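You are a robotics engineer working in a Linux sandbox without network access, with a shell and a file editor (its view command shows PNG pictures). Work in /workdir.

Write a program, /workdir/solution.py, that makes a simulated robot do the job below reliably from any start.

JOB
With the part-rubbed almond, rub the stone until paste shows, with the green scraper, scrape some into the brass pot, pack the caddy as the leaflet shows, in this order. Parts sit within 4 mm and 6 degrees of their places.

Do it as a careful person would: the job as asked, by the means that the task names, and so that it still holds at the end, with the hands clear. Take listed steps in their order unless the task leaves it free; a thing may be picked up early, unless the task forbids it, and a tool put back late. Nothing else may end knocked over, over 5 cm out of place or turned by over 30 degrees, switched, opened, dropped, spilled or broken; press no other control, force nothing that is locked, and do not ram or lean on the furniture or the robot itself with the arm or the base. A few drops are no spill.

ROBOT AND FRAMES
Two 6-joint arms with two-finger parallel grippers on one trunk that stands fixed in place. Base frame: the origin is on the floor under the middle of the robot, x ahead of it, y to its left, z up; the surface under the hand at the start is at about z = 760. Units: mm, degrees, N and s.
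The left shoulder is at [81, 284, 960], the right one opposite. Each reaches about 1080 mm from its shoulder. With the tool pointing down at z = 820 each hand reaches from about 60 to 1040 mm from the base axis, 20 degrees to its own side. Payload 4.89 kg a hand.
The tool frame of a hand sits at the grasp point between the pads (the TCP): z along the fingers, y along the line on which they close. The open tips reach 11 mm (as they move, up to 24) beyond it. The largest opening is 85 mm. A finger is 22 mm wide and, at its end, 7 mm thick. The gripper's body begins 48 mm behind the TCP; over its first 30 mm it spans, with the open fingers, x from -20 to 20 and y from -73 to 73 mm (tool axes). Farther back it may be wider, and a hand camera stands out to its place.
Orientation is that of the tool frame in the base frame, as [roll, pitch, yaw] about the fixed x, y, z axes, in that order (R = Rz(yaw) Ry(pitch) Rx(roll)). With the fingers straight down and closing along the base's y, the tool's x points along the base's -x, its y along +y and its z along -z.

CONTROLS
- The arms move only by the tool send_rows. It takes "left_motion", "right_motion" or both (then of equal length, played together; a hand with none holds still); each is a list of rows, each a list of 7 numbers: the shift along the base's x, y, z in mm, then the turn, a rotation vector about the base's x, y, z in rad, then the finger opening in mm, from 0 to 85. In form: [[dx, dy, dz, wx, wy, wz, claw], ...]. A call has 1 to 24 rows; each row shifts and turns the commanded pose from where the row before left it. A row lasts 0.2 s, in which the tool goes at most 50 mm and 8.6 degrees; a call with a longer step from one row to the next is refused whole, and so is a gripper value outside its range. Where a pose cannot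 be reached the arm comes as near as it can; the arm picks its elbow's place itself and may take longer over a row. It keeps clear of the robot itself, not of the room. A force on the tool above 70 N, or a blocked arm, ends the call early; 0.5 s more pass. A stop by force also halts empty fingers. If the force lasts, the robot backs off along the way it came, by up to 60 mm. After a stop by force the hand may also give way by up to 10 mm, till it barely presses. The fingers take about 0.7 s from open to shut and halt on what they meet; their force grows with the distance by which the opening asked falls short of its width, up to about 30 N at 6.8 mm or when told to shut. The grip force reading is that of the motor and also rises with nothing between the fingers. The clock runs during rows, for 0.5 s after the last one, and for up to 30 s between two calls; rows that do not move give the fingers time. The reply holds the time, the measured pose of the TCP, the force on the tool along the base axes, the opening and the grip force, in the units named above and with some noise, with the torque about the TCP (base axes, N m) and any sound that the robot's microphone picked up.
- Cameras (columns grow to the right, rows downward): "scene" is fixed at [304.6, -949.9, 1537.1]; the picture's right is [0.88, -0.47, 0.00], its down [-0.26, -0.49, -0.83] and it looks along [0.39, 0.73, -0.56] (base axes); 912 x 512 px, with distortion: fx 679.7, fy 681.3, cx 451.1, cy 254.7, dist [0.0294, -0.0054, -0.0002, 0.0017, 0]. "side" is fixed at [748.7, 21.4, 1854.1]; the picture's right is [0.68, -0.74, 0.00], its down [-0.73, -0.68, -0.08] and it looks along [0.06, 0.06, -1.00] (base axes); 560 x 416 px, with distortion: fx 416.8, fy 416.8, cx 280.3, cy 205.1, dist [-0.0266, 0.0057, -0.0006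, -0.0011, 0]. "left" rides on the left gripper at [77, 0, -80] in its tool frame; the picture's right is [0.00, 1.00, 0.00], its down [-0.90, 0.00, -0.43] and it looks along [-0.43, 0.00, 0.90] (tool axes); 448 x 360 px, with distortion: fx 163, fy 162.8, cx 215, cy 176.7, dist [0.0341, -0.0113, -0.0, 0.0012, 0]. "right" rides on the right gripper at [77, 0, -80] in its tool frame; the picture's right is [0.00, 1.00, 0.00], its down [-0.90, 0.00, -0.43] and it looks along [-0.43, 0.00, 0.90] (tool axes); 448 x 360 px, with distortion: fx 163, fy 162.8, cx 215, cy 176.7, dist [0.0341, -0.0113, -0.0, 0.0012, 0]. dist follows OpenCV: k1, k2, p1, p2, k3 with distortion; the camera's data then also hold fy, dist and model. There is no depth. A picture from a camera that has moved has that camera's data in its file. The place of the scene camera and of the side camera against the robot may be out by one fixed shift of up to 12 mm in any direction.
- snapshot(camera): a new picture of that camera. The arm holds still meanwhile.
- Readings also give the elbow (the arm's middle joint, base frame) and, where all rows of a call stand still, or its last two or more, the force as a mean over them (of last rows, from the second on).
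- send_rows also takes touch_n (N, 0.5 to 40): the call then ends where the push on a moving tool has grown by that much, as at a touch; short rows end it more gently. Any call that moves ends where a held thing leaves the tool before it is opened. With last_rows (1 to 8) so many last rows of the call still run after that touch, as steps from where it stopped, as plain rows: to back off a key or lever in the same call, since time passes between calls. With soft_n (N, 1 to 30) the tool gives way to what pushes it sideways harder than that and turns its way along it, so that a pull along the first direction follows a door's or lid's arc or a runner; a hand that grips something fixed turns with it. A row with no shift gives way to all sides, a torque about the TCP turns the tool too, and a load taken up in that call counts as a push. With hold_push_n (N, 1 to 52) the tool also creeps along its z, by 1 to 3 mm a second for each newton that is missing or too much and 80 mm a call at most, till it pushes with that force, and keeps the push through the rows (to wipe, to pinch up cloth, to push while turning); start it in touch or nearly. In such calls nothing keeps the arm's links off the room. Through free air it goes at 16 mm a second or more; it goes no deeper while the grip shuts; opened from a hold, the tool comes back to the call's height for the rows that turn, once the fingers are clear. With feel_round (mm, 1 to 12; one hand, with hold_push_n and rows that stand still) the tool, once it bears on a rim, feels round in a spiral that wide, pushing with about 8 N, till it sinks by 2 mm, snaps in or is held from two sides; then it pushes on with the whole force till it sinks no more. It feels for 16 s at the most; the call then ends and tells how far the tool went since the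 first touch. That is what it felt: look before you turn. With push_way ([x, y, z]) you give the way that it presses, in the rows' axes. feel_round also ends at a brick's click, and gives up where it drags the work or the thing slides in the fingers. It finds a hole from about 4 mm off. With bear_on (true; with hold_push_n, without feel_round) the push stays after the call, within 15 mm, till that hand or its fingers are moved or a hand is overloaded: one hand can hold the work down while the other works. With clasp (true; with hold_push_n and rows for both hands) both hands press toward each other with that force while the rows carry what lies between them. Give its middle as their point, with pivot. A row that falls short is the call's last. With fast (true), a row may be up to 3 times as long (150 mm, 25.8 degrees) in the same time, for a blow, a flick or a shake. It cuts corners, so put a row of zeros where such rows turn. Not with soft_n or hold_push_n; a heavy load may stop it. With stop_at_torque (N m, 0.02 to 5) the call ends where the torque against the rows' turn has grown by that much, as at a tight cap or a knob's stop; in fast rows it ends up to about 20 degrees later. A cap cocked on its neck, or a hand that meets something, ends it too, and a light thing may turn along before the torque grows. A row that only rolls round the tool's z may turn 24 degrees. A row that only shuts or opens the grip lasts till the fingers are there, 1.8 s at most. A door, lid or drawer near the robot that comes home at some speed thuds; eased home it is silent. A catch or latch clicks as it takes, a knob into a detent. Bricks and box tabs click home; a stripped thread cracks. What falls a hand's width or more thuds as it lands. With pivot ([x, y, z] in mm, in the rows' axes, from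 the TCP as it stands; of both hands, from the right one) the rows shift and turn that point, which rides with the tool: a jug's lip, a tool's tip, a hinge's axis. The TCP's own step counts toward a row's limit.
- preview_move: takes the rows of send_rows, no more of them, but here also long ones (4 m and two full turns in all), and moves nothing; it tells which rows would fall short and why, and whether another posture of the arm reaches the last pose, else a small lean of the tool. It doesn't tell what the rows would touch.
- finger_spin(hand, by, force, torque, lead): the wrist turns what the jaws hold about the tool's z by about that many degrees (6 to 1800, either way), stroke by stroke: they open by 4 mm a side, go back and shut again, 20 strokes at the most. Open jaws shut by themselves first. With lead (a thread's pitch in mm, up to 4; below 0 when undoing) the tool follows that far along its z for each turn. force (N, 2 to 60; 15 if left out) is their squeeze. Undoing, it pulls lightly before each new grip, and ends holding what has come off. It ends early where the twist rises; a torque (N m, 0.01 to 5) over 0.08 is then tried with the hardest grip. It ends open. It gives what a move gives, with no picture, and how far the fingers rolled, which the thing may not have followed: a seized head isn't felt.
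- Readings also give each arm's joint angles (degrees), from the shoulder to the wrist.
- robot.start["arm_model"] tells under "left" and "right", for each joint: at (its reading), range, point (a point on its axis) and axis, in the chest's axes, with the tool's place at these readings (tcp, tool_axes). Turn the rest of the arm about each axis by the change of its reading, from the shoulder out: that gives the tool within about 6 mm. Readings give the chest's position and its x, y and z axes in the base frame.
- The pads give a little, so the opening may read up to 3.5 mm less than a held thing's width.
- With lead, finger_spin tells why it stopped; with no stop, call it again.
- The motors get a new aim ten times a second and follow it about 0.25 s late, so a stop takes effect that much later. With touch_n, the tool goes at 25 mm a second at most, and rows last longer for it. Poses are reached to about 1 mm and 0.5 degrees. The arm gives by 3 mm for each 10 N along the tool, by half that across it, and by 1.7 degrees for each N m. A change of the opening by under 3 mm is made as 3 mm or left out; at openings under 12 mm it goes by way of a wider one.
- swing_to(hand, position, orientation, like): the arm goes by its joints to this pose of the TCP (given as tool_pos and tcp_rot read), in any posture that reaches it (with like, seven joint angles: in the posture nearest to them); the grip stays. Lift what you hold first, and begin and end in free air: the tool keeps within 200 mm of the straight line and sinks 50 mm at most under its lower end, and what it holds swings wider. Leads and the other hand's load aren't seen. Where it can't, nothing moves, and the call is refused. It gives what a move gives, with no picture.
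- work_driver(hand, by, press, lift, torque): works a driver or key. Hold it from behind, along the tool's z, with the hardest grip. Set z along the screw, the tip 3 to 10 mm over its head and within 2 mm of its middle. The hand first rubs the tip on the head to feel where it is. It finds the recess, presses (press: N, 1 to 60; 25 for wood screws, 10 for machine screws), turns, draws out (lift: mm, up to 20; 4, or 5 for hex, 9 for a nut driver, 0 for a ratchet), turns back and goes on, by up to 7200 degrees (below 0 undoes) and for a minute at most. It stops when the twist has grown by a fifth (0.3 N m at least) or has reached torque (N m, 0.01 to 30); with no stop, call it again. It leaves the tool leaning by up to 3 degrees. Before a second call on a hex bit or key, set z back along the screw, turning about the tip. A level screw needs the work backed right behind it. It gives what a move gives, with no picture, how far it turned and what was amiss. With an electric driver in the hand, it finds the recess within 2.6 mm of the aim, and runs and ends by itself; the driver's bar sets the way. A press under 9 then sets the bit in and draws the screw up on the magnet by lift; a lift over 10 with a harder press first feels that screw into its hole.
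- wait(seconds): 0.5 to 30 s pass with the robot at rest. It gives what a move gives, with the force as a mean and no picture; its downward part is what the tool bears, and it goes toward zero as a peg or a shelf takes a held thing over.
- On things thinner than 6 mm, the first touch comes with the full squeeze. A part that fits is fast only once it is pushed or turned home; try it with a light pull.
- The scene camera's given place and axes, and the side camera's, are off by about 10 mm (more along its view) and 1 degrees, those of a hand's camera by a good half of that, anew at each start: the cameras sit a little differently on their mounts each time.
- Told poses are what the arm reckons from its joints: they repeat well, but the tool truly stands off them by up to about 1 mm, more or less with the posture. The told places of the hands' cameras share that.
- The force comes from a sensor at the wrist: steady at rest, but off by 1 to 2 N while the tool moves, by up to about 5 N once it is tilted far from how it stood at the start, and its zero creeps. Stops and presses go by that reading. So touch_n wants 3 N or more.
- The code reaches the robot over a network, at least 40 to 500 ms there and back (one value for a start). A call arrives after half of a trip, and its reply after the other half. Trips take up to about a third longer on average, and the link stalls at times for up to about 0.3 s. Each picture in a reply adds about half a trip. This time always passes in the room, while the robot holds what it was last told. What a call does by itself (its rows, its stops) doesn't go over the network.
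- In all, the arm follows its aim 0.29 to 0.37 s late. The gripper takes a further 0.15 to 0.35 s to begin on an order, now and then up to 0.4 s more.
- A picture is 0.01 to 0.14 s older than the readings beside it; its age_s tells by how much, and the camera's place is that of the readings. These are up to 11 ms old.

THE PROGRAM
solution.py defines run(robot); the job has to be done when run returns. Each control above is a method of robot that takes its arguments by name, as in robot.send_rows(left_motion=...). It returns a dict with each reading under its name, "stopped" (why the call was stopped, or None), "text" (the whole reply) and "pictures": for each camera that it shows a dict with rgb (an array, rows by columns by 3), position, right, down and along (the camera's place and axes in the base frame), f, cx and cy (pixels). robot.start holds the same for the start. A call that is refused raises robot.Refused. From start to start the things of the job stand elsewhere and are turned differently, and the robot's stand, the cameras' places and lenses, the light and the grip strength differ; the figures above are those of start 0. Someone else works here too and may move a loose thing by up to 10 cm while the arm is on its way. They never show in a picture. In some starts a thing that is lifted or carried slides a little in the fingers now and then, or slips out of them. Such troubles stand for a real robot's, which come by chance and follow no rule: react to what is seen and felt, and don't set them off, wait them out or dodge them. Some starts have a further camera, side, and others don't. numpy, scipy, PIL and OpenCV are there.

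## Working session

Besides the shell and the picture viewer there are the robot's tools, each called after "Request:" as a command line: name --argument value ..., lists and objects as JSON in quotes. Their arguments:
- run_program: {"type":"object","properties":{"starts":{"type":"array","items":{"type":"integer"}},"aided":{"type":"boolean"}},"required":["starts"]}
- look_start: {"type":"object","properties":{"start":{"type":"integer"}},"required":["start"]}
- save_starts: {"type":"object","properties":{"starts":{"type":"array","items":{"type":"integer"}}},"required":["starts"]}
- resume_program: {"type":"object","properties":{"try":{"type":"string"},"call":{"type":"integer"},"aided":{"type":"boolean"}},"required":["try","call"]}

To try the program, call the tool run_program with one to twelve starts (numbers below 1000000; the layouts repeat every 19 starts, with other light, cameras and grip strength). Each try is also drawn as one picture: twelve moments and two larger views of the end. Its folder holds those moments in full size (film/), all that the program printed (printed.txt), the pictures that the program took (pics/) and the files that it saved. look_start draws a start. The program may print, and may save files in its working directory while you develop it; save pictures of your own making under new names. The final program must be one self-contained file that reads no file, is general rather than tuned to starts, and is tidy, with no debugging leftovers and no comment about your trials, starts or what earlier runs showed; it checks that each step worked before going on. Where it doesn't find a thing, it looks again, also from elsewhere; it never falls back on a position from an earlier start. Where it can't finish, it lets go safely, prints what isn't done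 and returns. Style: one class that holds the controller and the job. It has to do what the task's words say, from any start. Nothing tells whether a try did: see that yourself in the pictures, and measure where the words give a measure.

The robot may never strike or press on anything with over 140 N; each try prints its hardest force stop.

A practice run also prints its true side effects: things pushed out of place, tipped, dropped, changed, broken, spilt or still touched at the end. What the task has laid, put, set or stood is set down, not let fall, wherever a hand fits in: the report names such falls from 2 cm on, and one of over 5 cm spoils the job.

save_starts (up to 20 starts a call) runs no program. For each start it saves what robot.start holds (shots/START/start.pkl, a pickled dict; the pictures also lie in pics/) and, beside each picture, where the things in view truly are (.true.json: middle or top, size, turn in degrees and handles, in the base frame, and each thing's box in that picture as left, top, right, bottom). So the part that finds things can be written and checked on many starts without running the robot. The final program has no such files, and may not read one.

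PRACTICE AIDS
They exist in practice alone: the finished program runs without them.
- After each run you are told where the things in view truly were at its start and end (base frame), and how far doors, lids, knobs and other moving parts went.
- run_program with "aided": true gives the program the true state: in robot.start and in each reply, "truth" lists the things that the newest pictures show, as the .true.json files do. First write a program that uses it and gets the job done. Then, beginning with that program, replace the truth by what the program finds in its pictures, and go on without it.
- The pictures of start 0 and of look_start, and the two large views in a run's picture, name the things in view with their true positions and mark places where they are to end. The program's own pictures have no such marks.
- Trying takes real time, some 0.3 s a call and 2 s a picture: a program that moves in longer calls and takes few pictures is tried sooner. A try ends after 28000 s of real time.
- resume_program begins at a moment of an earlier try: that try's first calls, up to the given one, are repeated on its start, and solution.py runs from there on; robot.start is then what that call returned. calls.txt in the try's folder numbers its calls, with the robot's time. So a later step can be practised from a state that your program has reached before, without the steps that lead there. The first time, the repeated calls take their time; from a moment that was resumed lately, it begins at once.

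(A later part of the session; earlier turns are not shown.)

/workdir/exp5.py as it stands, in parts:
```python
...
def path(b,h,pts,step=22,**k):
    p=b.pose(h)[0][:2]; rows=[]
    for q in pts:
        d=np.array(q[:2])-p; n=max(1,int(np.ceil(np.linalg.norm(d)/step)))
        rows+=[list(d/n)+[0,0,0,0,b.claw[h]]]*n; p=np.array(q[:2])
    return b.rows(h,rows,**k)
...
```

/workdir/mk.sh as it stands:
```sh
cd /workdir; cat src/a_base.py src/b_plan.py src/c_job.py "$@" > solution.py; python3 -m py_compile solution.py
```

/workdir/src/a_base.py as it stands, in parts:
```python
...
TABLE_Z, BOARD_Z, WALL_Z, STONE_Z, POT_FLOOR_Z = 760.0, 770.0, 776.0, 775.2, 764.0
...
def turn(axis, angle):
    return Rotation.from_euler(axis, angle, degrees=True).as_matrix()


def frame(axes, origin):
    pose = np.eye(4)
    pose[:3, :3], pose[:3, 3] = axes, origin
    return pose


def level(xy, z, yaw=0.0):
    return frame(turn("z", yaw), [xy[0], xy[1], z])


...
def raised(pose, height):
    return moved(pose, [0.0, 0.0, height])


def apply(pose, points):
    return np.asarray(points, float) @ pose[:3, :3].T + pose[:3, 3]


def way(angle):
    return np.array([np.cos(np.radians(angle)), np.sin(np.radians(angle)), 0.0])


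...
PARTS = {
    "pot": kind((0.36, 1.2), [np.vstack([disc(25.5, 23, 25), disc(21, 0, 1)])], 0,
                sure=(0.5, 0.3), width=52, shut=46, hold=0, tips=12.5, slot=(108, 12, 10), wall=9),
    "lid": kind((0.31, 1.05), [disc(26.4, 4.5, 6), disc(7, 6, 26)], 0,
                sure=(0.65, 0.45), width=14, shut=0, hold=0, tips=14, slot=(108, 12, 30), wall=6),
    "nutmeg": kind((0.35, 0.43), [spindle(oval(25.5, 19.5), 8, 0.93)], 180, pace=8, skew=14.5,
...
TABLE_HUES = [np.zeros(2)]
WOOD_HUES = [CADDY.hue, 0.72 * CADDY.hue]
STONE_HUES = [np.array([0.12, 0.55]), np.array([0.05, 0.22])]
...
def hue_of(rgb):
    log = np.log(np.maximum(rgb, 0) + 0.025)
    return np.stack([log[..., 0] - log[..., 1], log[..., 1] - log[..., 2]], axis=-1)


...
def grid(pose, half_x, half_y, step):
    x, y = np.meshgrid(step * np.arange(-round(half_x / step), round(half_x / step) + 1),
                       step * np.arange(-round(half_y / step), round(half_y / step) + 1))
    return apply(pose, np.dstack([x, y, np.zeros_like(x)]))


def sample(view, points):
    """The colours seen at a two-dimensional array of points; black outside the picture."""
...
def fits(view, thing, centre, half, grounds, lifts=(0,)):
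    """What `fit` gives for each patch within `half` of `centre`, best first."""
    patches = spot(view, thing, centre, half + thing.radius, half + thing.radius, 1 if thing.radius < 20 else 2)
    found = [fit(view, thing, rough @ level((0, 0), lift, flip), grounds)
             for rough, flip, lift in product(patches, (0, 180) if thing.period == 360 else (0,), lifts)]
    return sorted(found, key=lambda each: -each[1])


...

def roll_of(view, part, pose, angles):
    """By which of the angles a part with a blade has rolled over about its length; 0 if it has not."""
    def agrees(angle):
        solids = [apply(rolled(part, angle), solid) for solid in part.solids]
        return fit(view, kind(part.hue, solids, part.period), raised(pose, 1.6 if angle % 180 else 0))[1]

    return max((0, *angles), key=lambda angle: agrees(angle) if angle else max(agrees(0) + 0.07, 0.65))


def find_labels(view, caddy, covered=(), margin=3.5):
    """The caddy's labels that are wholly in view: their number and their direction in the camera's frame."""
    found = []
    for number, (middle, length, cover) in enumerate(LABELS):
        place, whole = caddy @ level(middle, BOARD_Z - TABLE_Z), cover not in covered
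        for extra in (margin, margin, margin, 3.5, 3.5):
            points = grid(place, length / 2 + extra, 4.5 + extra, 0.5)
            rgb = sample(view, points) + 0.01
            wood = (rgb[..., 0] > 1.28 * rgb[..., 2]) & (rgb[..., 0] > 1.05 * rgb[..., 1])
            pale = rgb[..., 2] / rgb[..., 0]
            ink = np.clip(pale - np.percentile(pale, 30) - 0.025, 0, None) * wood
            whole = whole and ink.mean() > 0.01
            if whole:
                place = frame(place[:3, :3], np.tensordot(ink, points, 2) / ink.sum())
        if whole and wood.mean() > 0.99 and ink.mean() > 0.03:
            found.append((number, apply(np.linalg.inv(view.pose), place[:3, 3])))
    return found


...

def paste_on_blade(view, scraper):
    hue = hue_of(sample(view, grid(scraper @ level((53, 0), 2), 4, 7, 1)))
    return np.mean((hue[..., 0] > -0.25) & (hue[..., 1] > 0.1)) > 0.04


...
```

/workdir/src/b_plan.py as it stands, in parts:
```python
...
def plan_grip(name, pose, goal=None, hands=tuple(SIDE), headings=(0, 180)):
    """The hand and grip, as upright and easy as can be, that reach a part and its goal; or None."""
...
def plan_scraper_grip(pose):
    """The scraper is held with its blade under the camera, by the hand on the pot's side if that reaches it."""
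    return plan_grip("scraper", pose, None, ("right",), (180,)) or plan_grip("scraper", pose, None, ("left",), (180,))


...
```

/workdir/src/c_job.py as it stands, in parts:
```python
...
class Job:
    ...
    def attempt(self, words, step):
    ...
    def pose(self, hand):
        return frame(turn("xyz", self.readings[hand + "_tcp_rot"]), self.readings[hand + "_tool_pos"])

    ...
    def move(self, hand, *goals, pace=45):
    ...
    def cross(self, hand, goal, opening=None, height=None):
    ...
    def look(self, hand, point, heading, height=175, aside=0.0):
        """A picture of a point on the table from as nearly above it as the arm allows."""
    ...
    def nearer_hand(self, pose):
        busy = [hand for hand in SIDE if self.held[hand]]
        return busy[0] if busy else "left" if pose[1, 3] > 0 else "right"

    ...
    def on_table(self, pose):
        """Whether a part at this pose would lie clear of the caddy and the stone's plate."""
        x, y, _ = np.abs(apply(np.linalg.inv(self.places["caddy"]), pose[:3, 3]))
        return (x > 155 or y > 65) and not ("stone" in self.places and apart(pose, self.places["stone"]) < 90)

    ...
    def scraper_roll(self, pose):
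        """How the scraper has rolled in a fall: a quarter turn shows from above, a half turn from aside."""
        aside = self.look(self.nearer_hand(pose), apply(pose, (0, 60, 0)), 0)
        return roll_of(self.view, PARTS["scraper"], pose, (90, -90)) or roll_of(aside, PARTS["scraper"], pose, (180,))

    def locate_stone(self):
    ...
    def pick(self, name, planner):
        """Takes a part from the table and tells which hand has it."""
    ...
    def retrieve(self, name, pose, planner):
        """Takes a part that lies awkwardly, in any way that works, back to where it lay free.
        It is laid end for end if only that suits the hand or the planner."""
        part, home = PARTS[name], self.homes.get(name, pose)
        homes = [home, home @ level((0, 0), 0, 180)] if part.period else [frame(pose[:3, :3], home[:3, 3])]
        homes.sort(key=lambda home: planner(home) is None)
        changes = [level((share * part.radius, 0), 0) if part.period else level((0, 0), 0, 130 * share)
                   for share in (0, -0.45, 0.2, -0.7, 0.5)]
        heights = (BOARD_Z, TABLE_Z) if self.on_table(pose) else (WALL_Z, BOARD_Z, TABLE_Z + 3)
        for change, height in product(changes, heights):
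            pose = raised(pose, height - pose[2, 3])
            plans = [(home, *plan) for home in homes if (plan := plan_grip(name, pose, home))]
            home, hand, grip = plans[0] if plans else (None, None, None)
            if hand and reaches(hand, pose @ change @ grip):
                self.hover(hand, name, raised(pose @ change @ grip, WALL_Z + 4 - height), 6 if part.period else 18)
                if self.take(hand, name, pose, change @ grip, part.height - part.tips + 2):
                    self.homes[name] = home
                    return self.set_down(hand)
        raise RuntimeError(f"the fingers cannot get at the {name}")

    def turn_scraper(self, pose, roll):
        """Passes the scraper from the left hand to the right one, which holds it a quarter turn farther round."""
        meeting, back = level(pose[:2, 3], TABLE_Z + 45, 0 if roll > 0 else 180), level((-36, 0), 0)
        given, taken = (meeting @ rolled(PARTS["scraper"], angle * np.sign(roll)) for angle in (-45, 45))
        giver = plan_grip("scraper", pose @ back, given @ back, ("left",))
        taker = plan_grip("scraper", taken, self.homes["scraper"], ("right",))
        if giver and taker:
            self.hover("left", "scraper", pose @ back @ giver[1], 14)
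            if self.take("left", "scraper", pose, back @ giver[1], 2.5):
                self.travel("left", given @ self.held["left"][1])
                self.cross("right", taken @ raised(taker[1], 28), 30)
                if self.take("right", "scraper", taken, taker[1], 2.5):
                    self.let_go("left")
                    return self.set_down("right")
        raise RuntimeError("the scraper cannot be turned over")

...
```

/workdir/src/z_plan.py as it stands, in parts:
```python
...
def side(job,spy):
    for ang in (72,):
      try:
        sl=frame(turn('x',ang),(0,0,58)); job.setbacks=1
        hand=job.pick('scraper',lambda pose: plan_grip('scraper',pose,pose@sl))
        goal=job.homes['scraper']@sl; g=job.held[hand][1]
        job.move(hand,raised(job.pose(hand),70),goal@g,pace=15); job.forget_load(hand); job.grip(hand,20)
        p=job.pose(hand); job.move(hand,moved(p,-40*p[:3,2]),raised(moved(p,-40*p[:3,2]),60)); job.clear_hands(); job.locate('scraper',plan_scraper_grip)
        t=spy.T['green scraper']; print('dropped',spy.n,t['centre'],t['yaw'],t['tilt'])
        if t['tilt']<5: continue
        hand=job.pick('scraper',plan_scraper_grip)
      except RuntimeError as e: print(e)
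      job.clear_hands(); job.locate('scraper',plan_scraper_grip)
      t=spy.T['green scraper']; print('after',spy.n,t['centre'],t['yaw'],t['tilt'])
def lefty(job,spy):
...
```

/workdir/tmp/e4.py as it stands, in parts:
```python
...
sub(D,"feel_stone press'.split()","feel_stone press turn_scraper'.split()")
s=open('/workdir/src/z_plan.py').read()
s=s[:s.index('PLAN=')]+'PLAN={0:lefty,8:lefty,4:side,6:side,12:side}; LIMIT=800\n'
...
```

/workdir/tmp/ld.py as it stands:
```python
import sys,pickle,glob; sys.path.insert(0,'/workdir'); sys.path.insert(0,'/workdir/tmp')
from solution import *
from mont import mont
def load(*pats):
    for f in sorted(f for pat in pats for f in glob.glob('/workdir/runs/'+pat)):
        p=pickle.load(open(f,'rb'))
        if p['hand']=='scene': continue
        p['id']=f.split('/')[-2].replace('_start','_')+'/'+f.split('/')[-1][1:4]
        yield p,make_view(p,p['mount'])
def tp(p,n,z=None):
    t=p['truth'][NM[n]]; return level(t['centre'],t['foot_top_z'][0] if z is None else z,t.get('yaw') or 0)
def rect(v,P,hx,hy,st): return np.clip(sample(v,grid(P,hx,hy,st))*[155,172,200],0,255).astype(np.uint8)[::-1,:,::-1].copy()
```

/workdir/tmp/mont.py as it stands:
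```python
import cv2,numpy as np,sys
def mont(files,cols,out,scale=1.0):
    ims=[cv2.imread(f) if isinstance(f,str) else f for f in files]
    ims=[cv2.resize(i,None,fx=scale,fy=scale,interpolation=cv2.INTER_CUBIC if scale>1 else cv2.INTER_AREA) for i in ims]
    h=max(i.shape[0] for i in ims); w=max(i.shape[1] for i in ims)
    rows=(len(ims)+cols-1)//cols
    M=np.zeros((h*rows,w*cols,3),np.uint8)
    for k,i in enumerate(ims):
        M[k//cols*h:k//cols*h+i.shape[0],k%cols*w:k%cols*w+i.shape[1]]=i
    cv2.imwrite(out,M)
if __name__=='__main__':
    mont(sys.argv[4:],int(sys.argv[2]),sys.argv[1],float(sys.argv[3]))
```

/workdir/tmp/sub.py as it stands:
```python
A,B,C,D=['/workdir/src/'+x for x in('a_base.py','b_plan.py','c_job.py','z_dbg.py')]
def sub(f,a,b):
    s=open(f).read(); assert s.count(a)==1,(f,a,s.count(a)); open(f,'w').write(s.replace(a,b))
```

Request:
run_program --starts '[0,8,4,6,12]' --aided true

```text
start 0: the program ran to its end; ended at 571 s after 304 calls; force stops 0; side effects: none; picture: runs/061_start0/film.png
truly, at the start (base frame, mm): part-rubbed almond middle [961.0, 70.0, 779.0], turned 171.0 degrees; rubbing stone middle [958.0, 85.0, 769.0], turned -67.0 degrees; green scraper middle [708.0, 241.0, 767.0], turned 0.0 degrees; brass pot middle [893.0, -111.0, 773.0], turned -72.0 degrees; teak caddy middle [707.0, 11.0, 769.0], turned -106.0 degrees; face-pack spatula middle [695.0, -299.0, 764.0], turned 83.0 degrees; sandalwood stick middle [670.0, 304.0, 768.0], turned 15.0 degrees; turmeric root middle [709.0, 370.0, 767.0], turned 26.0 degrees; nutmeg middle [697.0, 415.0, 769.0], turned -7.0 degrees; pot lid middle [798.0, -243.0, 773.0], turned -61.0 degrees; small steel bowl middle [905.0, -219.0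, 775.0], turned -87.0 degrees; almond middle [832.0, 394.0, 764.0], turned 33.0 degrees; almond middle [833.0, 247.0, 764.0], turned -47.0 degrees; left table drawer middle [711.0, 343.0, 645.0], slid to 0.0 (shut 0.0, open 300.0)
truly, at the end (base frame, mm): part-rubbed almond middle [912.0, 147.0, 779.0], turned 172.0 degrees; rubbing stone middle [903.0, 117.0, 769.0], turned -68.0 degrees; green scraper middle [710.0, 251.0, 767.0], turned 0.0 degrees; brass pot middle [893.0, -111.0, 773.0], turned -72.0 degrees; teak caddy middle [707.0, 11.0, 769.0], turned -106.0 degrees; face-pack spatula middle [695.0, -299.0, 764.0], turned 83.0 degrees; sandalwood stick middle [670.0, 304.0, 768.0], turned 15.0 degrees; turmeric root middle [709.0, 370.0, 767.0], turned 26.0 degrees; nutmeg middle [697.0, 415.0, 769.0], turned -7.0 degrees; pot lid middle [798.0, -243.0, 773.0], turned -61.0 degrees
truly, parts that move: left table drawer slides from 0 (shut) to 300 (open) mm: 0 at the start, 0 to 0 on the way, 0 at the end; right table drawer slides from 0 (shut) to 300 (open) mm: 0 at the start, 0 to 0 on the way, 0 at the end
162 the scraper cannot be taken as it lies
302 the fingers cannot get at the scraper

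start 8: the program ran to its end; ended at 469 s after 211 calls; force stops 0; side effects: none; picture: runs/061_start8/film.png
truly, at the start (base frame, mm): part-rubbed almond middle [933.0, -2.0, 779.0], turned 143.0 degrees; rubbing stone middle [937.0, 12.0, 769.0], turned -95.0 degrees; green scraper middle [657.0, 200.0, 767.0], turned 0.0 degrees; brass pot middle [809.0, -135.0, 773.0], turned -100.0 degrees; teak caddy middle [676.0, -18.0, 769.0], turned -84.0 degrees; face-pack spatula middle [683.0, -356.0, 764.0], turned -155.0 degrees; sandalwood stick middle [701.0, 253.0, 768.0], turned 10.0 degrees; turmeric root middle [731.0, 310.0, 767.0], turned -33.0 degrees; nutmeg middle [716.0, 366.0, 769.0], turned 0.0 degrees; pot lid middle [685.0, -228.0, 773.0], turned -97.0 degrees; almond middle [820.0, 190.0, 764.0], turned -51.0 degrees; almond middle [829.0, 337.0, 764.0], turned 29.0 degrees; almond middle [856.0, 253.0, 768.0], turned 104.0 degrees; wide steel bowl middle [872.0, 250.0, 776.0], turned -91.0 degrees; almond middle [871.0, 236.0, 768.0], turned -71.0 degrees; almond middle [875.0, 265.0, 768.0], turned 79.0 degrees
truly, at the end (base frame, mm): part-rubbed almond middle [852.0, -58.0, 779.0], turned 147.0 degrees; rubbing stone middle [869.0, -27.0, 769.0], turned -95.0 degrees; green scraper middle [658.0, 197.0, 767.0], turned 179.0 degrees; brass pot middle [809.0, -135.0, 773.0], turned -100.0 degrees; teak caddy middle [676.0, -18.0, 769.0], turned -84.0 degrees; face-pack spatula middle [683.0, -356.0, 764.0], turned -155.0 degrees; sandalwood stick middle [701.0, 253.0, 768.0], turned 10.0 degrees; turmeric root middle [731.0, 310.0, 767.0], turned -33.0 degrees; nutmeg middle [716.0, 366.0, 769.0], turned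 0.0 degrees; pot lid middle [685.0, -228.0, 773.0], turned -97.0 degrees
truly, parts that move: right table drawer slides from 0 (shut) to 300 (open) mm: 0 at the start, 0 to 0 on the way, 0 at the end
176 the fingers cannot get at the scraper
209 the scraper slipped out of the fingers

start 4: the program ran to its end; ended at 193 s after 90 calls; force stops 0; side effects: none; picture: runs/061_start4/film.png
truly, at the start (base frame, mm): part-rubbed almond middle [884.0, -7.0, 779.0], turned 166.0 degrees; rubbing stone middle [882.0, 8.0, 769.0], turned -72.0 degrees; green scraper middle [600.0, 193.0, 767.0], turned -10.0 degrees; brass pot middle [818.0, -152.0, 773.0], turned -70.0 degrees; teak caddy middle [613.0, -37.0, 769.0], turned -70.0 degrees; face-pack spatula middle [710.0, -356.0, 764.0], turned 107.0 degrees; sandalwood stick middle [592.0, 259.0, 768.0], turned 7.0 degrees; turmeric root middle [630.0, 319.0, 767.0], turned 33.0 degrees; nutmeg middle [639.0, 373.0, 769.0], turned 23.0 degrees; pot lid middle [661.0, -251.0, 773.0], turned -91.0 degrees; almond middle [745.0, 349.0, 764.0], turned 34.0 degrees; almond middle [780.0, 269.0, 768.0], turned 109.0 degrees; almond middle [749.0, 202.0, 764.0], turned -46.0 degrees; wide steel bowl middle [795.0, 266.0, 776.0], turned -86.0 degrees; almond middle [797.0, 282.0, 768.0], turned 84.0 degrees; almond middle [796.0, 252.0, 768.0], turned -66.0 degrees
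truly, at the end (base frame, mm): part-rubbed almond middle [884.0, -7.0, 779.0], turned 166.0 degrees; rubbing stone middle [882.0, 8.0, 769.0], turned -72.0 degrees; green scraper middle [599.0, 193.0, 769.0], turned -11.0 degrees; brass pot middle [818.0, -152.0, 773.0], turned -70.0 degrees; teak caddy middle [613.0, -37.0, 769.0], turned -70.0 degrees; face-pack spatula middle [710.0, -356.0, 764.0], turned 107.0 degrees; sandalwood stick middle [514.0, 247.0, 768.0], turned -13.0 degrees; turmeric root middle [630.0, 319.0, 767.0], turned 33.0 degrees; nutmeg middle [639.0, 373.0, 769.0], turned 23.0 degrees; pot lid middle [661.0, -251.0, 773.0], turned -91.0 degrees; almond middle [749.0, 202.0, 764.0], turned -46.0 degrees; almond middle [780.0, 269.0, 768.0], turned 109.0 degrees; almond middle [745.0, 349.0, 764.0], turned 34.0 degrees; almond middle [796.0, 252.0, 768.0], turned -66.0 degrees; wide steel bowl middle [795.0, 266.0, 776.0], turned -86.0 degrees; almond middle [797.0, 282.0, 768.0], turned 84.0 degrees
dropped 42 [569.0, 220.0, 769.0] -12.0 90
the scraper cannot be turned over
after 90 [599.0, 193.0, 769.0] -11.0 90

start 6: the program ran to its end; ended at 82 s after 35 calls; force stops 0; side effects: none; picture: runs/061_start6/film.png
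truly, at the start (base frame, mm): part-rubbed almond middle [886.0, -241.0, 779.0], turned 152.0 degrees; rubbing stone middle [887.0, -227.0, 769.0], turned -86.0 degrees; green scraper middle [631.0, -20.0, 767.0], turned -6.0 degrees; brass pot middle [791.0, -370.0, 773.0], turned -94.0 degrees; teak caddy middle [604.0, -221.0, 769.0], turned -60.0 degrees; face-pack spatula middle [614.0, -547.0, 764.0], turned 13.0 degrees; sandalwood stick middle [644.0, 42.0, 768.0], turned -158.0 degrees; turmeric root middle [692.0, 118.0, 767.0], turned -23.0 degrees; nutmeg middle [660.0, 177.0, 769.0], turned -11.0 degrees; pot lid middle [628.0, -462.0, 773.0], turned -88.0 degrees; almond middle [790.0, 132.0, 764.0], turned 26.0 degrees; small steel bowl middle [795.0, -486.0, 775.0], turned -94.0 degrees; almond middle [814.0, 48.0, 768.0], turned 101.0 degrees; almond middle [775.0, -14.0, 764.0], turned -54.0 degrees; wide steel bowl middle [829.0, 43.0, 776.0], turned -94.0 degrees; almond middle [833.0, 59.0, 768.0], turned 76.0 degrees
truly, at the end (base frame, mm): part-rubbed almond middle [886.0, -241.0, 779.0], turned 152.0 degrees; rubbing stone middle [887.0, -227.0, 769.0], turned -86.0 degrees; green scraper middle [635.0, -7.0, 767.0], turned -16.0 degrees; brass pot middle [791.0, -370.0, 773.0], turned -94.0 degrees; teak caddy middle [604.0, -221.0, 769.0], turned -60.0 degrees; face-pack spatula middle [614.0, -547.0, 764.0], turned 13.0 degrees; sandalwood stick middle [644.0, 42.0, 768.0], turned -158.0 degrees; turmeric root middle [692.0, 118.0, 767.0], turned -23.0 degrees; nutmeg middle [660.0, 177.0, 769.0], turned -11.0 degrees; pot lid middle [628.0, -462.0, 773.0], turned -88.0 degrees; almond middle [775.0, -14.0, 764.0], turned -54.0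 degrees; left table drawer middle [664.0, 94.0, 645.0], slid to 0.0 (shut 0.0, open 300.0); almond middle [814.0, 48.0, 768.0], turned 101.0 degrees; almond middle [829.0, 29.0, 768.0], turned -74.0 degrees; almond middle [790.0, 132.0, 764.0], turned 26.0 degrees; wide steel bowl middle [829.0, 43.0, 776.0], turned -94.0 degrees
truly, parts that move: right table drawer slides from 0 (shut) to 300 (open) mm: 0 at the start, 0 to 0 on the way, 0 at the end; left table drawer slides from 0 (shut) to 300 (open) mm: 0 at the start, 0 to 0 on the way, 0 at the end
dropped 35 [635.0, -7.0, 767.0] -16.0 0

start 12: the program ran to its end; ended at 126 s after 57 calls; force stops 0; side effects: none; picture: runs/061_start12/film.png
truly, at the start (base frame, mm): part-rubbed almond middle [806.0, -218.0, 779.0], turned 145.0 degrees; rubbing stone middle [809.0, -204.0, 769.0], turned -93.0 degrees; green scraper middle [518.0, 16.0, 767.0], turned 95.0 degrees; brass pot middle [716.0, -367.0, 773.0], turned -85.0 degrees; teak caddy middle [561.0, -224.0, 769.0], turned -99.0 degrees; face-pack spatula middle [527.0, -519.0, 764.0], turned 95.0 degrees; sandalwood stick middle [608.0, 44.0, 768.0], turned 6.0 degrees; turmeric root middle [605.0, 128.0, 767.0], turned -15.0 degrees; nutmeg middle [582.0, 177.0, 769.0], turned 13.0 degrees; pot lid middle [620.0, -447.0, 773.0], turned -91.0 degrees; almond middle [700.0, 4.0, 764.0], turned -52.0 degrees; almond middle [737.0, 67.0, 768.0], turned 103.0 degrees; almond middle [711.0, 151.0, 764.0], turned 28.0 degrees; small steel bowl middle [735.0, -466.0, 775.0], turned -92.0 degrees; wide steel bowl middle [753.0, 63.0, 776.0], turned -92.0 degrees; almond middle [752.0, 49.0, 768.0], turned -72.0 degrees
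truly, at the end (base frame, mm): part-rubbed almond middle [806.0, -218.0, 779.0], turned 145.0 degrees; rubbing stone middle [809.0, -204.0, 769.0], turned -93.0 degrees; green scraper middle [522.0, 14.0, 769.0], turned 73.0 degrees; brass pot middle [716.0, -367.0, 773.0], turned -85.0 degrees; teak caddy middle [561.0, -224.0, 769.0], turned -99.0 degrees; face-pack spatula middle [527.0, -519.0, 764.0], turned 95.0 degrees; sandalwood stick middle [608.0, 44.0, 768.0], turned 6.0 degrees; turmeric root middle [605.0, 128.0, 767.0], turned -15.0 degrees; nutmeg middle [582.0, 177.0, 769.0], turned 13.0 degrees; pot lid middle [620.0, -447.0, 773.0], turned -91.0 degrees; almond middle [700.0, 4.0, 764.0], turned -52.0 degrees; almond middle [737.0, 67.0, 768.0], turned 103.0 degrees; almond middle [752.0, 49.0, 768.0], turned -72.0 degrees; wide steel bowl middle [753.0, 63.0, 776.0], turned -92.0 degrees; almond middle [756.0, 79.0, 768.0], turned 78.0 degrees; almond middle [711.0, 151.0, 764.0], turned 28.0 degrees
dropped 36 [521.0, 15.0, 769.0] 74.0 105
after 57 [522.0, 14.0, 769.0] 73.0 90
```

```bash
cd /workdir && for r in 0 8; do grep -A32 "fill_pot" runs/061_start$r/log.txt | head -34 | cut -c1-110 | tail -28; echo; done; tail -14 runs/061_start8/log.txt | cut -c1-130; echo; grep -A16 turn_scraper runs/061_start4/log.txt | cut -c1-130
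```

```text
     91 [700.5, 240.8, 795.9] [-0.1, 0.0, 0.4] 20.1 0.0 
     92 [700.4, 240.4, 797.4] [-1.0, -0.3, 3.2] 0.0 19.5 
     93 [700.3, 240.6, 795.5] [0.0, -0.3, -0.4] 20.1 0.0 
     94 [700.6, 240.5, 797.4] [-0.8, -0.1, 4.1] 0.0 19.8 
     95 [700.5, 240.5, 797.4] [-0.3, -0.1, -0.3] 20.1 0.1 
   take False
     98 [700.8, 240.0, 785.9] [-0.1, -0.1, 0.4] 20.1 0.1 
     99 [700.8, 240.1, 785.9] [-0.2, -0.3, 0.4] 14.1 30.1 
   take True
[99 t224] set_down ['left']
  in hand scraper off [-0.7  0.2] yaw -0.3 foot 0.3 tilt 0
     102 [701.2, 240.9, 786.0] [0.2, -0.4, 0.3] 14.1 29.8 touch
  high 0.1
  found 107 scraper off [-1.2  0. ] yaw -0.3 foot 0.0 tilt 0 
[107 t237] retrieve ['scraper']
     109 [701.6, 240.6, 795.5] [-0.1, -0.4, 0.6] 20.1 0.0 
     110 [701.7, 240.6, 797.5] [-0.4, 0.1, 5.0] 0.0 19.8 
     111 [701.7, 240.6, 797.5] [0.0, 0.3, 0.0] 20.1 0.1 
     112 [701.7, 240.6, 797.6] [-0.4, -0.4, 0.1] 0.0 23.8 
     113 [701.7, 240.5, 797.6] [-0.2, -0.2, -0.3] 20.1 0.0 
   take False
     118 [701.9, 240.6, 787.3] [-0.2, 0.2, -0.4] 20.1 0.1 
     119 [701.9, 240.5, 787.3] [-0.3, 0.4, 0.0] 14.1 29.6 
   take True
[119 t258] set_down ['left']
  in hand scraper off [0.2 0.7] yaw 0.1 foot 0.1 tilt 0
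     122 [702.1, 240.3, 787.1] [-0.6, -0.1, 0.6] 14.1 30.1 touch
--

     92 [649.0, 199.3, 796.0] [0.4, 0.3, 0.5] 20.1 0.0 
     93 [649.2, 199.6, 798.2] [-0.4, -0.8, 4.0] 0.0 17.0 
     94 [649.2, 199.6, 798.5] [0.0, -0.1, 1.2] 20.1 0.1 
     95 [649.2, 199.6, 798.5] [0.4, -0.5, 0.3] 0.0 21.8 
     96 [649.1, 199.6, 798.6] [0.5, -0.1, 0.3] 20.1 0.0 
   take False
     101 [649.0, 199.5, 798.8] [0.2, 0.0, 1.3] 20.1 0.2 touch
     102 [649.0, 199.6, 799.7] [0.4, -0.1, 0.8] 20.1 0.0 
     103 [649.1, 199.6, 799.7] [0.6, 0.1, 0.7] 0.0 21.8 
     104 [649.1, 199.6, 799.7] [0.5, 0.0, 0.8] 20.1 0.1 
     105 [649.1, 199.6, 799.7] [0.3, -0.1, 0.8] 0.0 21.6 
     106 [649.0, 199.6, 799.7] [0.5, -0.1, 0.5] 20.1 0.0 
   take False
     110 [621.6, 199.5, 798.5] [0.6, -0.1, 0.7] 20.1 0.0 touch
     111 [621.7, 199.5, 799.6] [0.6, -0.1, 0.4] 20.1 0.0 
     112 [621.7, 199.5, 799.7] [0.1, 0.3, 0.4] 0.0 21.6 
     113 [621.7, 199.5, 799.7] [0.5, -0.2, 0.5] 20.1 0.0 
     114 [621.7, 199.5, 799.7] [0.7, -0.1, 0.2] 0.0 21.5 
     115 [621.7, 199.5, 799.7] [0.6, -0.2, 0.1] 20.1 0.0 
   take False
     119 [621.5, 199.2, 798.6] [-0.1, -0.1, 1.3] 20.1 0.1 touch
     120 [621.4, 199.1, 799.4] [0.0, 0.1, 0.7] 20.1 0.0 
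     121 [621.5, 199.1, 799.5] [0.1, -0.1, 0.7] 0.0 21.7 
     122 [621.5, 199.1, 799.5] [0.6, -0.3, 0.7] 20.1 0.1 
     123 [621.5, 199.1, 799.5] [0.2, -0.2, 0.8] 0.0 21.5 
     124 [621.5, 199.1, 799.5] [0.2, -0.7, 0.6] 20.1 0.0 
   take False
--

     195 [666.1, 208.0, 795.3] [-0.1, -0.3, 1.7] 13.9 27.0 touch
  high 10.0
  in hand scraper off [-0.5 -0. ] yaw -0.4 foot -10.0 tilt 0
     196 [666.3, 208.0, 795.3] [0.2, -0.2, 1.4] 13.9 25.7 touch
  high 10.0
  found 202 scraper off [-0.3  0.1] yaw -0.5 foot 0.0 tilt 0 
     207 [666.2, 208.1, 785.4] [0.7, -0.8, 0.4] 27.5 0.0 
     208 [666.2, 208.2, 785.3] [0.8, -0.8, 0.4] 13.9 26.3 
   take True
[208 t462] scrape ['left']
  in hand scraper off [-0.2  0.1] yaw 0.3 foot 0.0 tilt 0
  !! 209 [] stopped in row 3 (left hand): the held thing left the tool; the commanded pose is now the measured one
     209 [666.2, 208.2, 828.0] [0.3, -0.9, -0.3] 0.0 22.3 touch
  FAIL 209 the scraper slipped out of the fingers

[67 t134] turn_scraper []
     71 [553.9, 199.4, 787.4] [0.1, -0.1, 0.5] 27.7 0.0 
     72 [553.9, 199.4, 787.5] [0.3, 0.1, 0.7] 13.9 30.4 
   take True
     77 [608.3, 171.0, 831.6] [-1.7, -0.7, 2.4] 29.7 0.3 touch
   take False
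[77 t159] set_down ['left']
  in hand scraper off [-2.3  0.7] yaw 0.4 foot -4.6 tilt 90
     82 [554.1, 200.8, 812.7] [-0.3, -0.3, -0.7] 13.9 29.5 
     83 [555.2, 200.8, 812.6] [0.3, 0.1, -0.7] 13.9 29.6 
     84 [555.2, 200.8, 789.5] [0.1, -0.1, 0.5] 13.9 30.0 touch
  high 2.1
  found 90 scraper off [-1.4 -0.2] yaw -1.5 foot -3.0 tilt 90 
```

```bash
cd /workdir && cat > tmp/roll2.py <<'E'
from ld import *
S=PARTS['scraper']
rows=[]
for p,v in load('04[1-9]*/v*_locate.pkl','0[56]*/v*_locate.pkl'):
    if 'green scraper' not in p['truth']: continue
    t=p['truth']['green scraper']; T=tp(p,'scraper',760)
    if p['held'] or np.linalg.norm(v.pose[:2,3]-T[:2,3])>45: continue
    f=fits(v,S,level(T[:2,3],760),30,TABLE_HUES+WOOD_HUES+STONE_HUES)
    if not f: continue
    P=f[0][0]
    g=np.clip(-hue_of(sample(v,grid(P@level((28,0),8),7,14,0.5)))[...,0]-0.1,0,0.4).mean(axis=1)/0.4
    y=np.linspace(-14,14,len(g)); w=g.sum()*0.5; c=g@y/max(g.sum(),1e-6)
    rows.append((w,c,p['id'],t['tilt'],t['foot_top_z'][0],apply(np.linalg.inv(P),v.pose[:3,3])[1],f[0][1]))
rows.sort(); print(len(rows))
for r in rows[:32]: print('w %.1f c %.1f %s tilt %d foot %d eye %.0f ag %.2f'%r)
print([r[2:4] for r in rows[32:] if 40<r[3]<140])
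E
python3 tmp/roll2.py | paste - -
```

```text
220	w 3.9 c -6.8 061_4/064 tilt 90 foot 757 eye 2 ag 0.72
w 3.9 c -6.7 061_4/090 tilt 90 foot 757 eye 1 ag 0.73	w 4.0 c 6.9 058_6/061 tilt 90 foot 757 eye 0 ag 0.72
w 4.1 c -6.5 057_6/062 tilt 90 foot 757 eye -0 ag 0.66	w 4.3 c 6.9 058_6/059 tilt 90 foot 757 eye 10 ag 0.66
w 4.4 c -6.8 061_4/042 tilt 90 foot 757 eye 3 ag 0.72	w 4.4 c -6.9 061_4/044 tilt 90 foot 757 eye 2 ag 0.72
w 4.5 c -6.4 057_6/064 tilt 90 foot 757 eye 5 ag 0.74	w 4.5 c 6.7 058_4/088 tilt 90 foot 757 eye 1 ag 0.72
w 4.5 c 6.7 058_6/097 tilt 90 foot 757 eye 2 ag 0.71	w 4.5 c 6.5 055_114/228 tilt 90 foot 757 eye -4 ag 0.64
w 4.6 c 6.4 055_114/220 tilt 90 foot 757 eye -6 ag 0.63	w 4.6 c 6.6 058_6/079 tilt 90 foot 757 eye 10 ag 0.66
w 4.6 c 6.4 055_114/268 tilt 90 foot 757 eye -5 ag 0.62	w 4.6 c 6.7 061_12/057 tilt 90 foot 757 eye 4 ag 0.66
w 4.7 c 6.3 055_114/204 tilt 90 foot 757 eye -2 ag 0.60	w 4.7 c 6.3 055_114/236 tilt 90 foot 757 eye -5 ag 0.63
w 4.7 c 6.4 055_114/252 tilt 90 foot 757 eye -6 ag 0.62	w 4.8 c 6.4 055_114/244 tilt 90 foot 757 eye -5 ag 0.63
w 4.8 c 6.4 055_114/212 tilt 90 foot 757 eye -4 ag 0.62	w 4.9 c 6.3 055_114/260 tilt 90 foot 757 eye -7 ag 0.64
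w 6.4 c -6.1 057_6/048 tilt 105 foot 757 eye -4 ag 0.71	w 6.5 c -6.0 057_6/046 tilt 105 foot 757 eye -5 ag 0.70
w 8.7 c 5.9 061_12/038 tilt 105 foot 757 eye 3 ag 0.70	w 10.4 c 5.6 061_12/036 tilt 105 foot 757 eye 17 ag 0.72
w 10.6 c -5.6 057_6/043 tilt 105 foot 757 eye -36 ag 0.72	w 15.7 c -1.6 041_0/185 tilt 0 foot 770 eye -41 ag 0.57
w 17.0 c 0.3 055_112/299 tilt 0 foot 760 eye 6 ag 0.71	w 17.7 c -2.0 047_52/269 tilt 0 foot 760 eye -41 ag 0.73
w 17.8 c 0.4 047_53/331 tilt 0 foot 760 eye 3 ag 0.75	w 18.3 c 0.1 046_45/063 tilt 0 foot 760 eye -0 ag 0.94
w 18.4 c 0.1 055_112/137 tilt 0 foot 760 eye 2 ag 0.93	[]
```

```bash
cd /workdir && cat > tmp/e5.py <<'E'
from sub import *
s=open(A).read()
a=s.index('def roll_of('); b=s.index('def find_labels(')
s=s[:a]+s[b:]; open(A,'w').write(s)
sub(A,'''def paste_on_blade(''','''def blade_offset(view, scraper):
    """How far to the left of its handle the lying scraper's blade appears."""
    greens = [np.clip(-hue_of(sample(view, grid(scraper @ level((x, 0), 7), 7, 18, 0.5)))[..., 0] - 0.1, 1e-6, 0.4)
              for x in (-5, 28)]
    handle, blade = (0.5 * ndimage.center_of_mass(green)[0] for green in greens)
    return blade - handle


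def paste_on_blade(''')
sub(C,'''        aside = self.look(self.nearer_hand(pose), apply(pose, (0, 60, 0)), 0)
        return roll_of(self.view, PARTS["scraper"], pose, (90, -90)) or roll_of(aside, PARTS["scraper"], pose, (180,))
''','''        offset = blade_offset(self.view, pose)
        if abs(offset) > 4:
            return 90 * np.sign(offset)
        return 180 if blade_offset(self.look(self.nearer_hand(pose), apply(pose, (0, 85, 0)), 0), pose) < -1.5 else 0
''')
sub(C,'''                self.cross("right", taken @ raised(taker[1], 28), 30)
''','''                self.cross("right", taken @ raised(taker[1], 28), 30)
                self.move("right", taken @ taker[1], pace=4)
''')
sub(C,'''        It is laid end for end if only that suits the hand or the planner."""''','''        It is turned there if only that suits the hand or the planner."""''')
sub(C,'''        homes = [home, home @ level((0, 0), 0, 180)] if part.period else [frame(pose[:3, :3], home[:3, 3])]
        homes.sort(key=lambda home: planner(home) is None)
''','''        axes = (home if part.period else pose)[:3, :3]
        homes = sorted((frame(turn("z", yaw) @ axes, home[:3, 3]) for yaw in (0, 180, 25, -25)),
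                       key=lambda home: planner(home) is None)
''')
sub(C,'''        heights = (BOARD_Z, TABLE_Z) if self.on_table(pose) else''','''        heights = (pose[2, 3], TABLE_Z) if self.on_table(pose) else''')
E
cd tmp && python3 e5.py && cd .. && sh mk.sh src/z_dbg.py src/z_plan.py; python3 - <<'E'
import sys; sys.path.insert(0,'tmp')
from ld import *
S=PARTS['scraper']
for p,v in load('0[56]*/v*scraper_roll.pkl'):
    T=tp(p,'scraper',760); print(p['id'],p['truth']['green scraper']['tilt'],'%.1f eye %.0f'%(blade_offset(v,T),apply(np.linalg.inv(T),v.pose[:3,3])[1]))
E
```

```text
058_4/053 0 2.2 eye 54
058_4/073 180 -0.9 eye 47
058_4/091 90 5.3 eye 55
058_4/109 0 2.6 eye 55
058_6/047 0 2.4 eye 57
058_6/063 90 5.6 eye 50
058_6/081 90 5.2 eye 56
061_12/041 105 4.3 eye 77
061_4/047 90 -5.9 eye 54
061_4/067 90 -5.9 eye 54
```

Request:
run_program --starts '[0,4,12]' --aided true

```text
start 0: the program ran to its end; ended at 390 s after 174 calls; force stops 0; side effects: none; picture: runs/062_start0/film.png
truly, at the start (base frame, mm): part-rubbed almond middle [961.0, 70.0, 779.0], turned 171.0 degrees; rubbing stone middle [958.0, 85.0, 769.0], turned -67.0 degrees; green scraper middle [708.0, 241.0, 767.0], turned 0.0 degrees; brass pot middle [893.0, -111.0, 773.0], turned -72.0 degrees; teak caddy middle [707.0, 11.0, 769.0], turned -106.0 degrees; face-pack spatula middle [695.0, -299.0, 764.0], turned 83.0 degrees; sandalwood stick middle [670.0, 304.0, 768.0], turned 15.0 degrees; turmeric root middle [709.0, 370.0, 767.0], turned 26.0 degrees; nutmeg middle [697.0, 415.0, 769.0], turned -7.0 degrees; pot lid middle [798.0, -243.0, 773.0], turned -61.0 degrees; small steel bowl middle [905.0, -219.0, 775.0], turned -87.0 degrees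; almond middle [832.0, 394.0, 764.0], turned 33.0 degrees; almond middle [833.0, 247.0, 764.0], turned -47.0 degrees; left table drawer middle [711.0, 343.0, 645.0], slid to 0.0 (shut 0.0, open 300.0)
truly, at the end (base frame, mm): part-rubbed almond middle [912.0, 148.0, 779.0], turned 174.0 degrees; rubbing stone middle [903.0, 118.0, 769.0], turned -68.0 degrees; green scraper middle [708.0, 241.0, 767.0], turned 26.0 degrees; brass pot middle [893.0, -111.0, 773.0], turned -72.0 degrees; teak caddy middle [707.0, 11.0, 769.0], turned -106.0 degrees; face-pack spatula middle [695.0, -299.0, 764.0], turned 83.0 degrees; sandalwood stick middle [670.0, 304.0, 768.0], turned 15.0 degrees; turmeric root middle [709.0, 370.0, 767.0], turned 26.0 degrees; nutmeg middle [697.0, 415.0, 769.0], turned -7.0 degrees; pot lid middle [798.0, -243.0, 773.0], turned -61.0 degrees
truly, parts that move: left table drawer slides from 0 (shut) to 300 (open) mm: 0 at the start, 0 to 0 on the way, 0 at the end; right table drawer slides from 0 (shut) to 300 (open) mm: 0 at the start, 0 to 0 on the way, 0 at the end
133 the pot is not to be seen
173 the pot is not to be seen

start 4: the program ran to its end; ended at 111 s after 54 calls; force stops 0; side effects: none; picture: runs/062_start4/film.png
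truly, at the start (base frame, mm): part-rubbed almond middle [884.0, -7.0, 779.0], turned 166.0 degrees; rubbing stone middle [882.0, 8.0, 769.0], turned -72.0 degrees; green scraper middle [600.0, 193.0, 767.0], turned -10.0 degrees; brass pot middle [818.0, -152.0, 773.0], turned -70.0 degrees; teak caddy middle [613.0, -37.0, 769.0], turned -70.0 degrees; face-pack spatula middle [710.0, -356.0, 764.0], turned 107.0 degrees; sandalwood stick middle [592.0, 259.0, 768.0], turned 7.0 degrees; turmeric root middle [630.0, 319.0, 767.0], turned 33.0 degrees; nutmeg middle [639.0, 373.0, 769.0], turned 23.0 degrees; pot lid middle [661.0, -251.0, 773.0], turned -91.0 degrees; almond middle [745.0, 349.0, 764.0], turned 34.0 degrees; almond middle [780.0, 269.0, 768.0], turned 109.0 degrees; almond middle [749.0, 202.0, 764.0], turned -46.0 degrees; wide steel bowl middle [795.0, 266.0, 776.0], turned -86.0 degrees; almond middle [797.0, 282.0, 768.0], turned 84.0 degrees; almond middle [796.0, 252.0, 768.0], turned -66.0 degrees
truly, at the end (base frame, mm): part-rubbed almond middle [884.0, -7.0, 779.0], turned 166.0 degrees; rubbing stone middle [882.0, 8.0, 769.0], turned -72.0 degrees; green scraper middle [602.0, 134.0, 769.0], turned 15.0 degrees; brass pot middle [818.0, -152.0, 773.0], turned -70.0 degrees; teak caddy middle [613.0, -37.0, 769.0], turned -70.0 degrees; face-pack spatula middle [710.0, -356.0, 764.0], turned 107.0 degrees; sandalwood stick middle [592.0, 259.0, 768.0], turned 7.0 degrees; turmeric root middle [630.0, 319.0, 767.0], turned 33.0 degrees; nutmeg middle [639.0, 373.0, 769.0], turned 23.0 degrees; pot lid middle [661.0, -251.0, 773.0], turned -91.0 degrees; almond middle [749.0, 202.0, 764.0], turned -46.0 degrees; almond middle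 [780.0, 269.0, 768.0], turned 109.0 degrees; almond middle [796.0, 252.0, 768.0], turned -66.0 degrees; wide steel bowl middle [795.0, 266.0, 776.0], turned -86.0 degrees; almond middle [797.0, 282.0, 768.0], turned 84.0 degrees; almond middle [745.0, 349.0, 764.0], turned 34.0 degrees
dropped 38 [602.0, 188.0, 769.0] -15.0 90
the scraper slipped out of the fingers
after 54 [602.0, 134.0, 769.0] 15.0 90

start 12: the program ran to its end; ended at 81 s after 36 calls; force stops 0; side effects: none; picture: runs/062_start12/film.png
truly, at the start (base frame, mm): part-rubbed almond middle [806.0, -218.0, 779.0], turned 145.0 degrees; rubbing stone middle [809.0, -204.0, 769.0], turned -93.0 degrees; green scraper middle [518.0, 16.0, 767.0], turned 95.0 degrees; brass pot middle [716.0, -367.0, 773.0], turned -85.0 degrees; teak caddy middle [561.0, -224.0, 769.0], turned -99.0 degrees; face-pack spatula middle [527.0, -519.0, 764.0], turned 95.0 degrees; sandalwood stick middle [608.0, 44.0, 768.0], turned 6.0 degrees; turmeric root middle [605.0, 128.0, 767.0], turned -15.0 degrees; nutmeg middle [582.0, 177.0, 769.0], turned 13.0 degrees; pot lid middle [620.0, -447.0, 773.0], turned -91.0 degrees; almond middle [700.0, 4.0, 764.0], turned -52.0 degrees; almond middle [737.0, 67.0, 768.0], turned 103.0 degrees; almond middle [711.0, 151.0, 764.0], turned 28.0 degrees; small steel bowl middle [735.0, -466.0, 775.0], turned -92.0 degrees; wide steel bowl middle [753.0, 63.0, 776.0], turned -92.0 degrees; almond middle [752.0, 49.0, 768.0], turned -72.0 degrees
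truly, at the end (base frame, mm): part-rubbed almond middle [806.0, -218.0, 779.0], turned 145.0 degrees; rubbing stone middle [809.0, -204.0, 769.0], turned -93.0 degrees; green scraper middle [504.0, 20.0, 767.0], turned 85.0 degrees; brass pot middle [716.0, -367.0, 773.0], turned -85.0 degrees; teak caddy middle [561.0, -224.0, 769.0], turned -99.0 degrees; face-pack spatula middle [527.0, -519.0, 764.0], turned 95.0 degrees; sandalwood stick middle [608.0, 44.0, 768.0], turned 6.0 degrees; turmeric root middle [605.0, 128.0, 767.0], turned -15.0 degrees; nutmeg middle [582.0, 177.0, 769.0], turned 13.0 degrees; pot lid middle [620.0, -447.0, 773.0], turned -91.0 degrees; almond middle [700.0, 4.0, 764.0], turned -52.0 degrees; almond middle [737.0, 67.0, 768.0], turned 103.0 degrees; almond middle [752.0, 49.0, 768.0], turned -72.0 degrees; wide steel bowl middle [753.0, 63.0, 776.0], turned -92.0 degrees; almond middle [756.0, 79.0, 768.0], turned 78.0 degrees; almond middle [711.0, 151.0, 764.0], turned 28.0 degrees
dropped 36 [504.0, 20.0, 767.0] 85.0 0
```

```bash
cd /workdir && grep -A16 turn_scraper runs/062_start4/log.txt | cut -c1-170; sed -n 44,54p runs/062_start4/calls.txt; python3 - <<'E'
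import sys; sys.path.insert(0,'tmp')
from ld import *
ims=[]
for p,v in load('062_start0/v13[0-3]*.pkl'):
    print(p['id'],v.pose[:3,3]); ims.append(np.ascontiguousarray(np.uint8(p['rgb'])[...,::-1]))
import glob
fs=sorted(glob.glob('runs/062_start4/film/*')); print([f.split('/')[-1] for f in fs])
mont(ims,2,'tmp/a.png')
E
```

```text
[40 t81] turn_scraper []
     45 [561.1, 198.7, 785.5] [-0.2, 0.1, 0.8] 27.7 0.1 
     46 [561.1, 198.7, 785.6] [-0.3, 0.0, 0.6] 13.9 29.4 
   take True
  !! 48 [] stopped in row 9 (left hand): the held thing left the tool; the commanded pose is now the measured one
  found 54 scraper off [-1.5 -0.1] yaw -1.0 foot -3.0 tilt 90 
44 91.7 s send_rows
45 94.0 s send_rows
46 95.4 s send_rows
47 96.8 s send_rows
48 99.1 s send_rows
49 100.4 s send_rows
50 103.2 s send_rows
51 108.7 s send_rows
52 108.9 s snapshot
53 110.7 s send_rows
54 111.0 s snapshot
062_0/133 [ 749.9 -159.4  940.9]
['00_0s.png', '01_12s.png', '02_20s.png', '03_35s.png', '04_51s.png', '05_57s.png', '06_68s.png', '07_74s.png', '08_86s.png', '09_97s.png', '10_103s.png', '11_111s.png']
```

View /workdir/runs/062_start4/film.png

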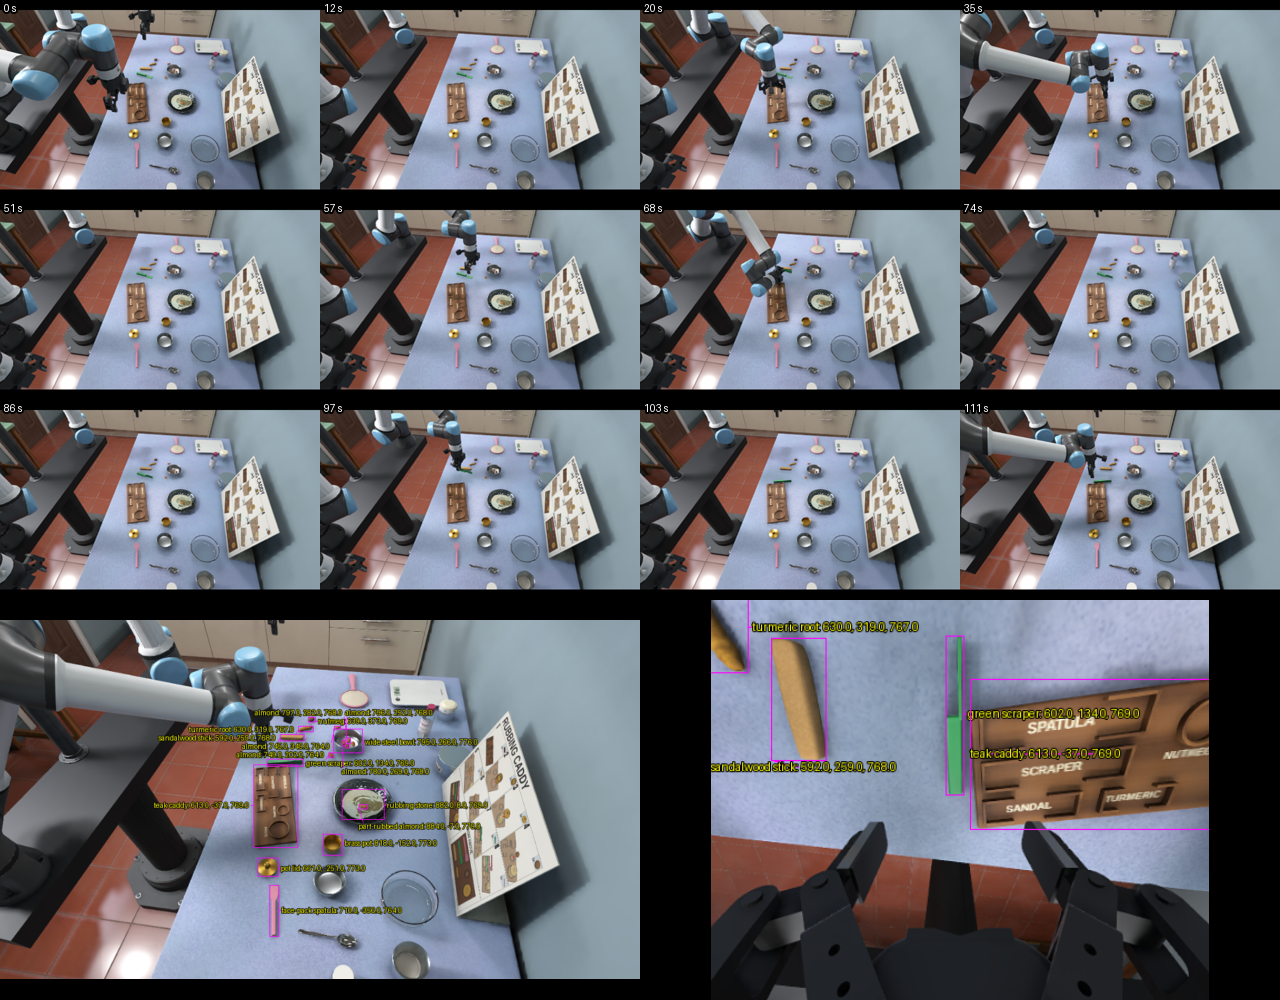

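```bash
cd /workdir && cat > tmp/e6.py <<'E'
from sub import *
sub(B,'''    return plan_grip("scraper", pose, None, ("right",), (180,)) or plan_grip("scraper", pose, None, ("left",), (180,))
''','''    hand = "right" if plan_grip("scraper", pose, None, ("right",)) else "left"
    return plan_grip("scraper", pose, None, (hand,), (180,))
''')
sub(C,'apply(pose, (0, 85, 0)), 0), pose) < -1.5','apply(pose, (0, 85, 0)), 0), pose) < -0.5')
s=open('/workdir/src/z_plan.py').read()
s=s.replace('for ang in (72,)','for ang in (72,-72,75)').replace("        hand=job.pick('scraper',plan_scraper_grip)\n      except","        job.attempt('x',lambda:(setattr(job,'setbacks',1),job.pick('scraper',plan_scraper_grip)))\n      except").replace("print('after',spy.n,t['centre'],t['yaw'],t['tilt'])","print('after',spy.n,t['centre'],t['yaw'],t['tilt']); break")
s=s.replace('8:lefty','8:side')
open('/workdir/src/z_plan.py','w').write(s)
E
cd tmp && python3 e6.py && cd .. && sh mk.sh src/z_dbg.py src/z_plan.py; ls shots | head -30 | xargs; python3 - <<'E'
import sys,json,collections; sys.path.insert(0,'tmp')
from ld import *
rng=np.random.default_rng(0); cnt=collections.Counter()
for l in range(19):
    T=None
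    for f in glob.glob(f'shots/{l}/pics/*.true.json'):
        j=json.load(open(f))
        for t in (j['things'] if isinstance(j,dict) else j):
            if t['name']=='green scraper': T=t
    if T is None: print('no',l); continue
    for k in range(40):
        pose=level(np.array(T['centre'])+(rng.uniform(50,100)*way(rng.uniform(0,360)) if k else 0),760,T['yaw']+(rng.uniform(-25,25) if k else 0))
        p=plan_scraper_grip(pose)
        if p: r=p[0]
        else:
            homes=sorted((frame(turn('z',y)@pose[:3,:3],pose[:3,3]) for y in(0,180,25,-25)),key=lambda h:plan_scraper_grip(h) is None)
            h=[h for h in homes if plan_grip('scraper',pose,h)]
            r='via '+plan_scraper_grip(h[0])[0] if h and plan_scraper_grip(h[0]) else 'stuck'
        cnt[r,k>0]+=1
print(cnt)
E
```

```text
0 1 10 11 12 13 14 15 16 17 18 2 3 4 5 6 7 8 9
Counter({('right', True): 679, ('via right', True): 56, ('right', False): 19, ('left', True): 4, ('via left', True): 2})
```

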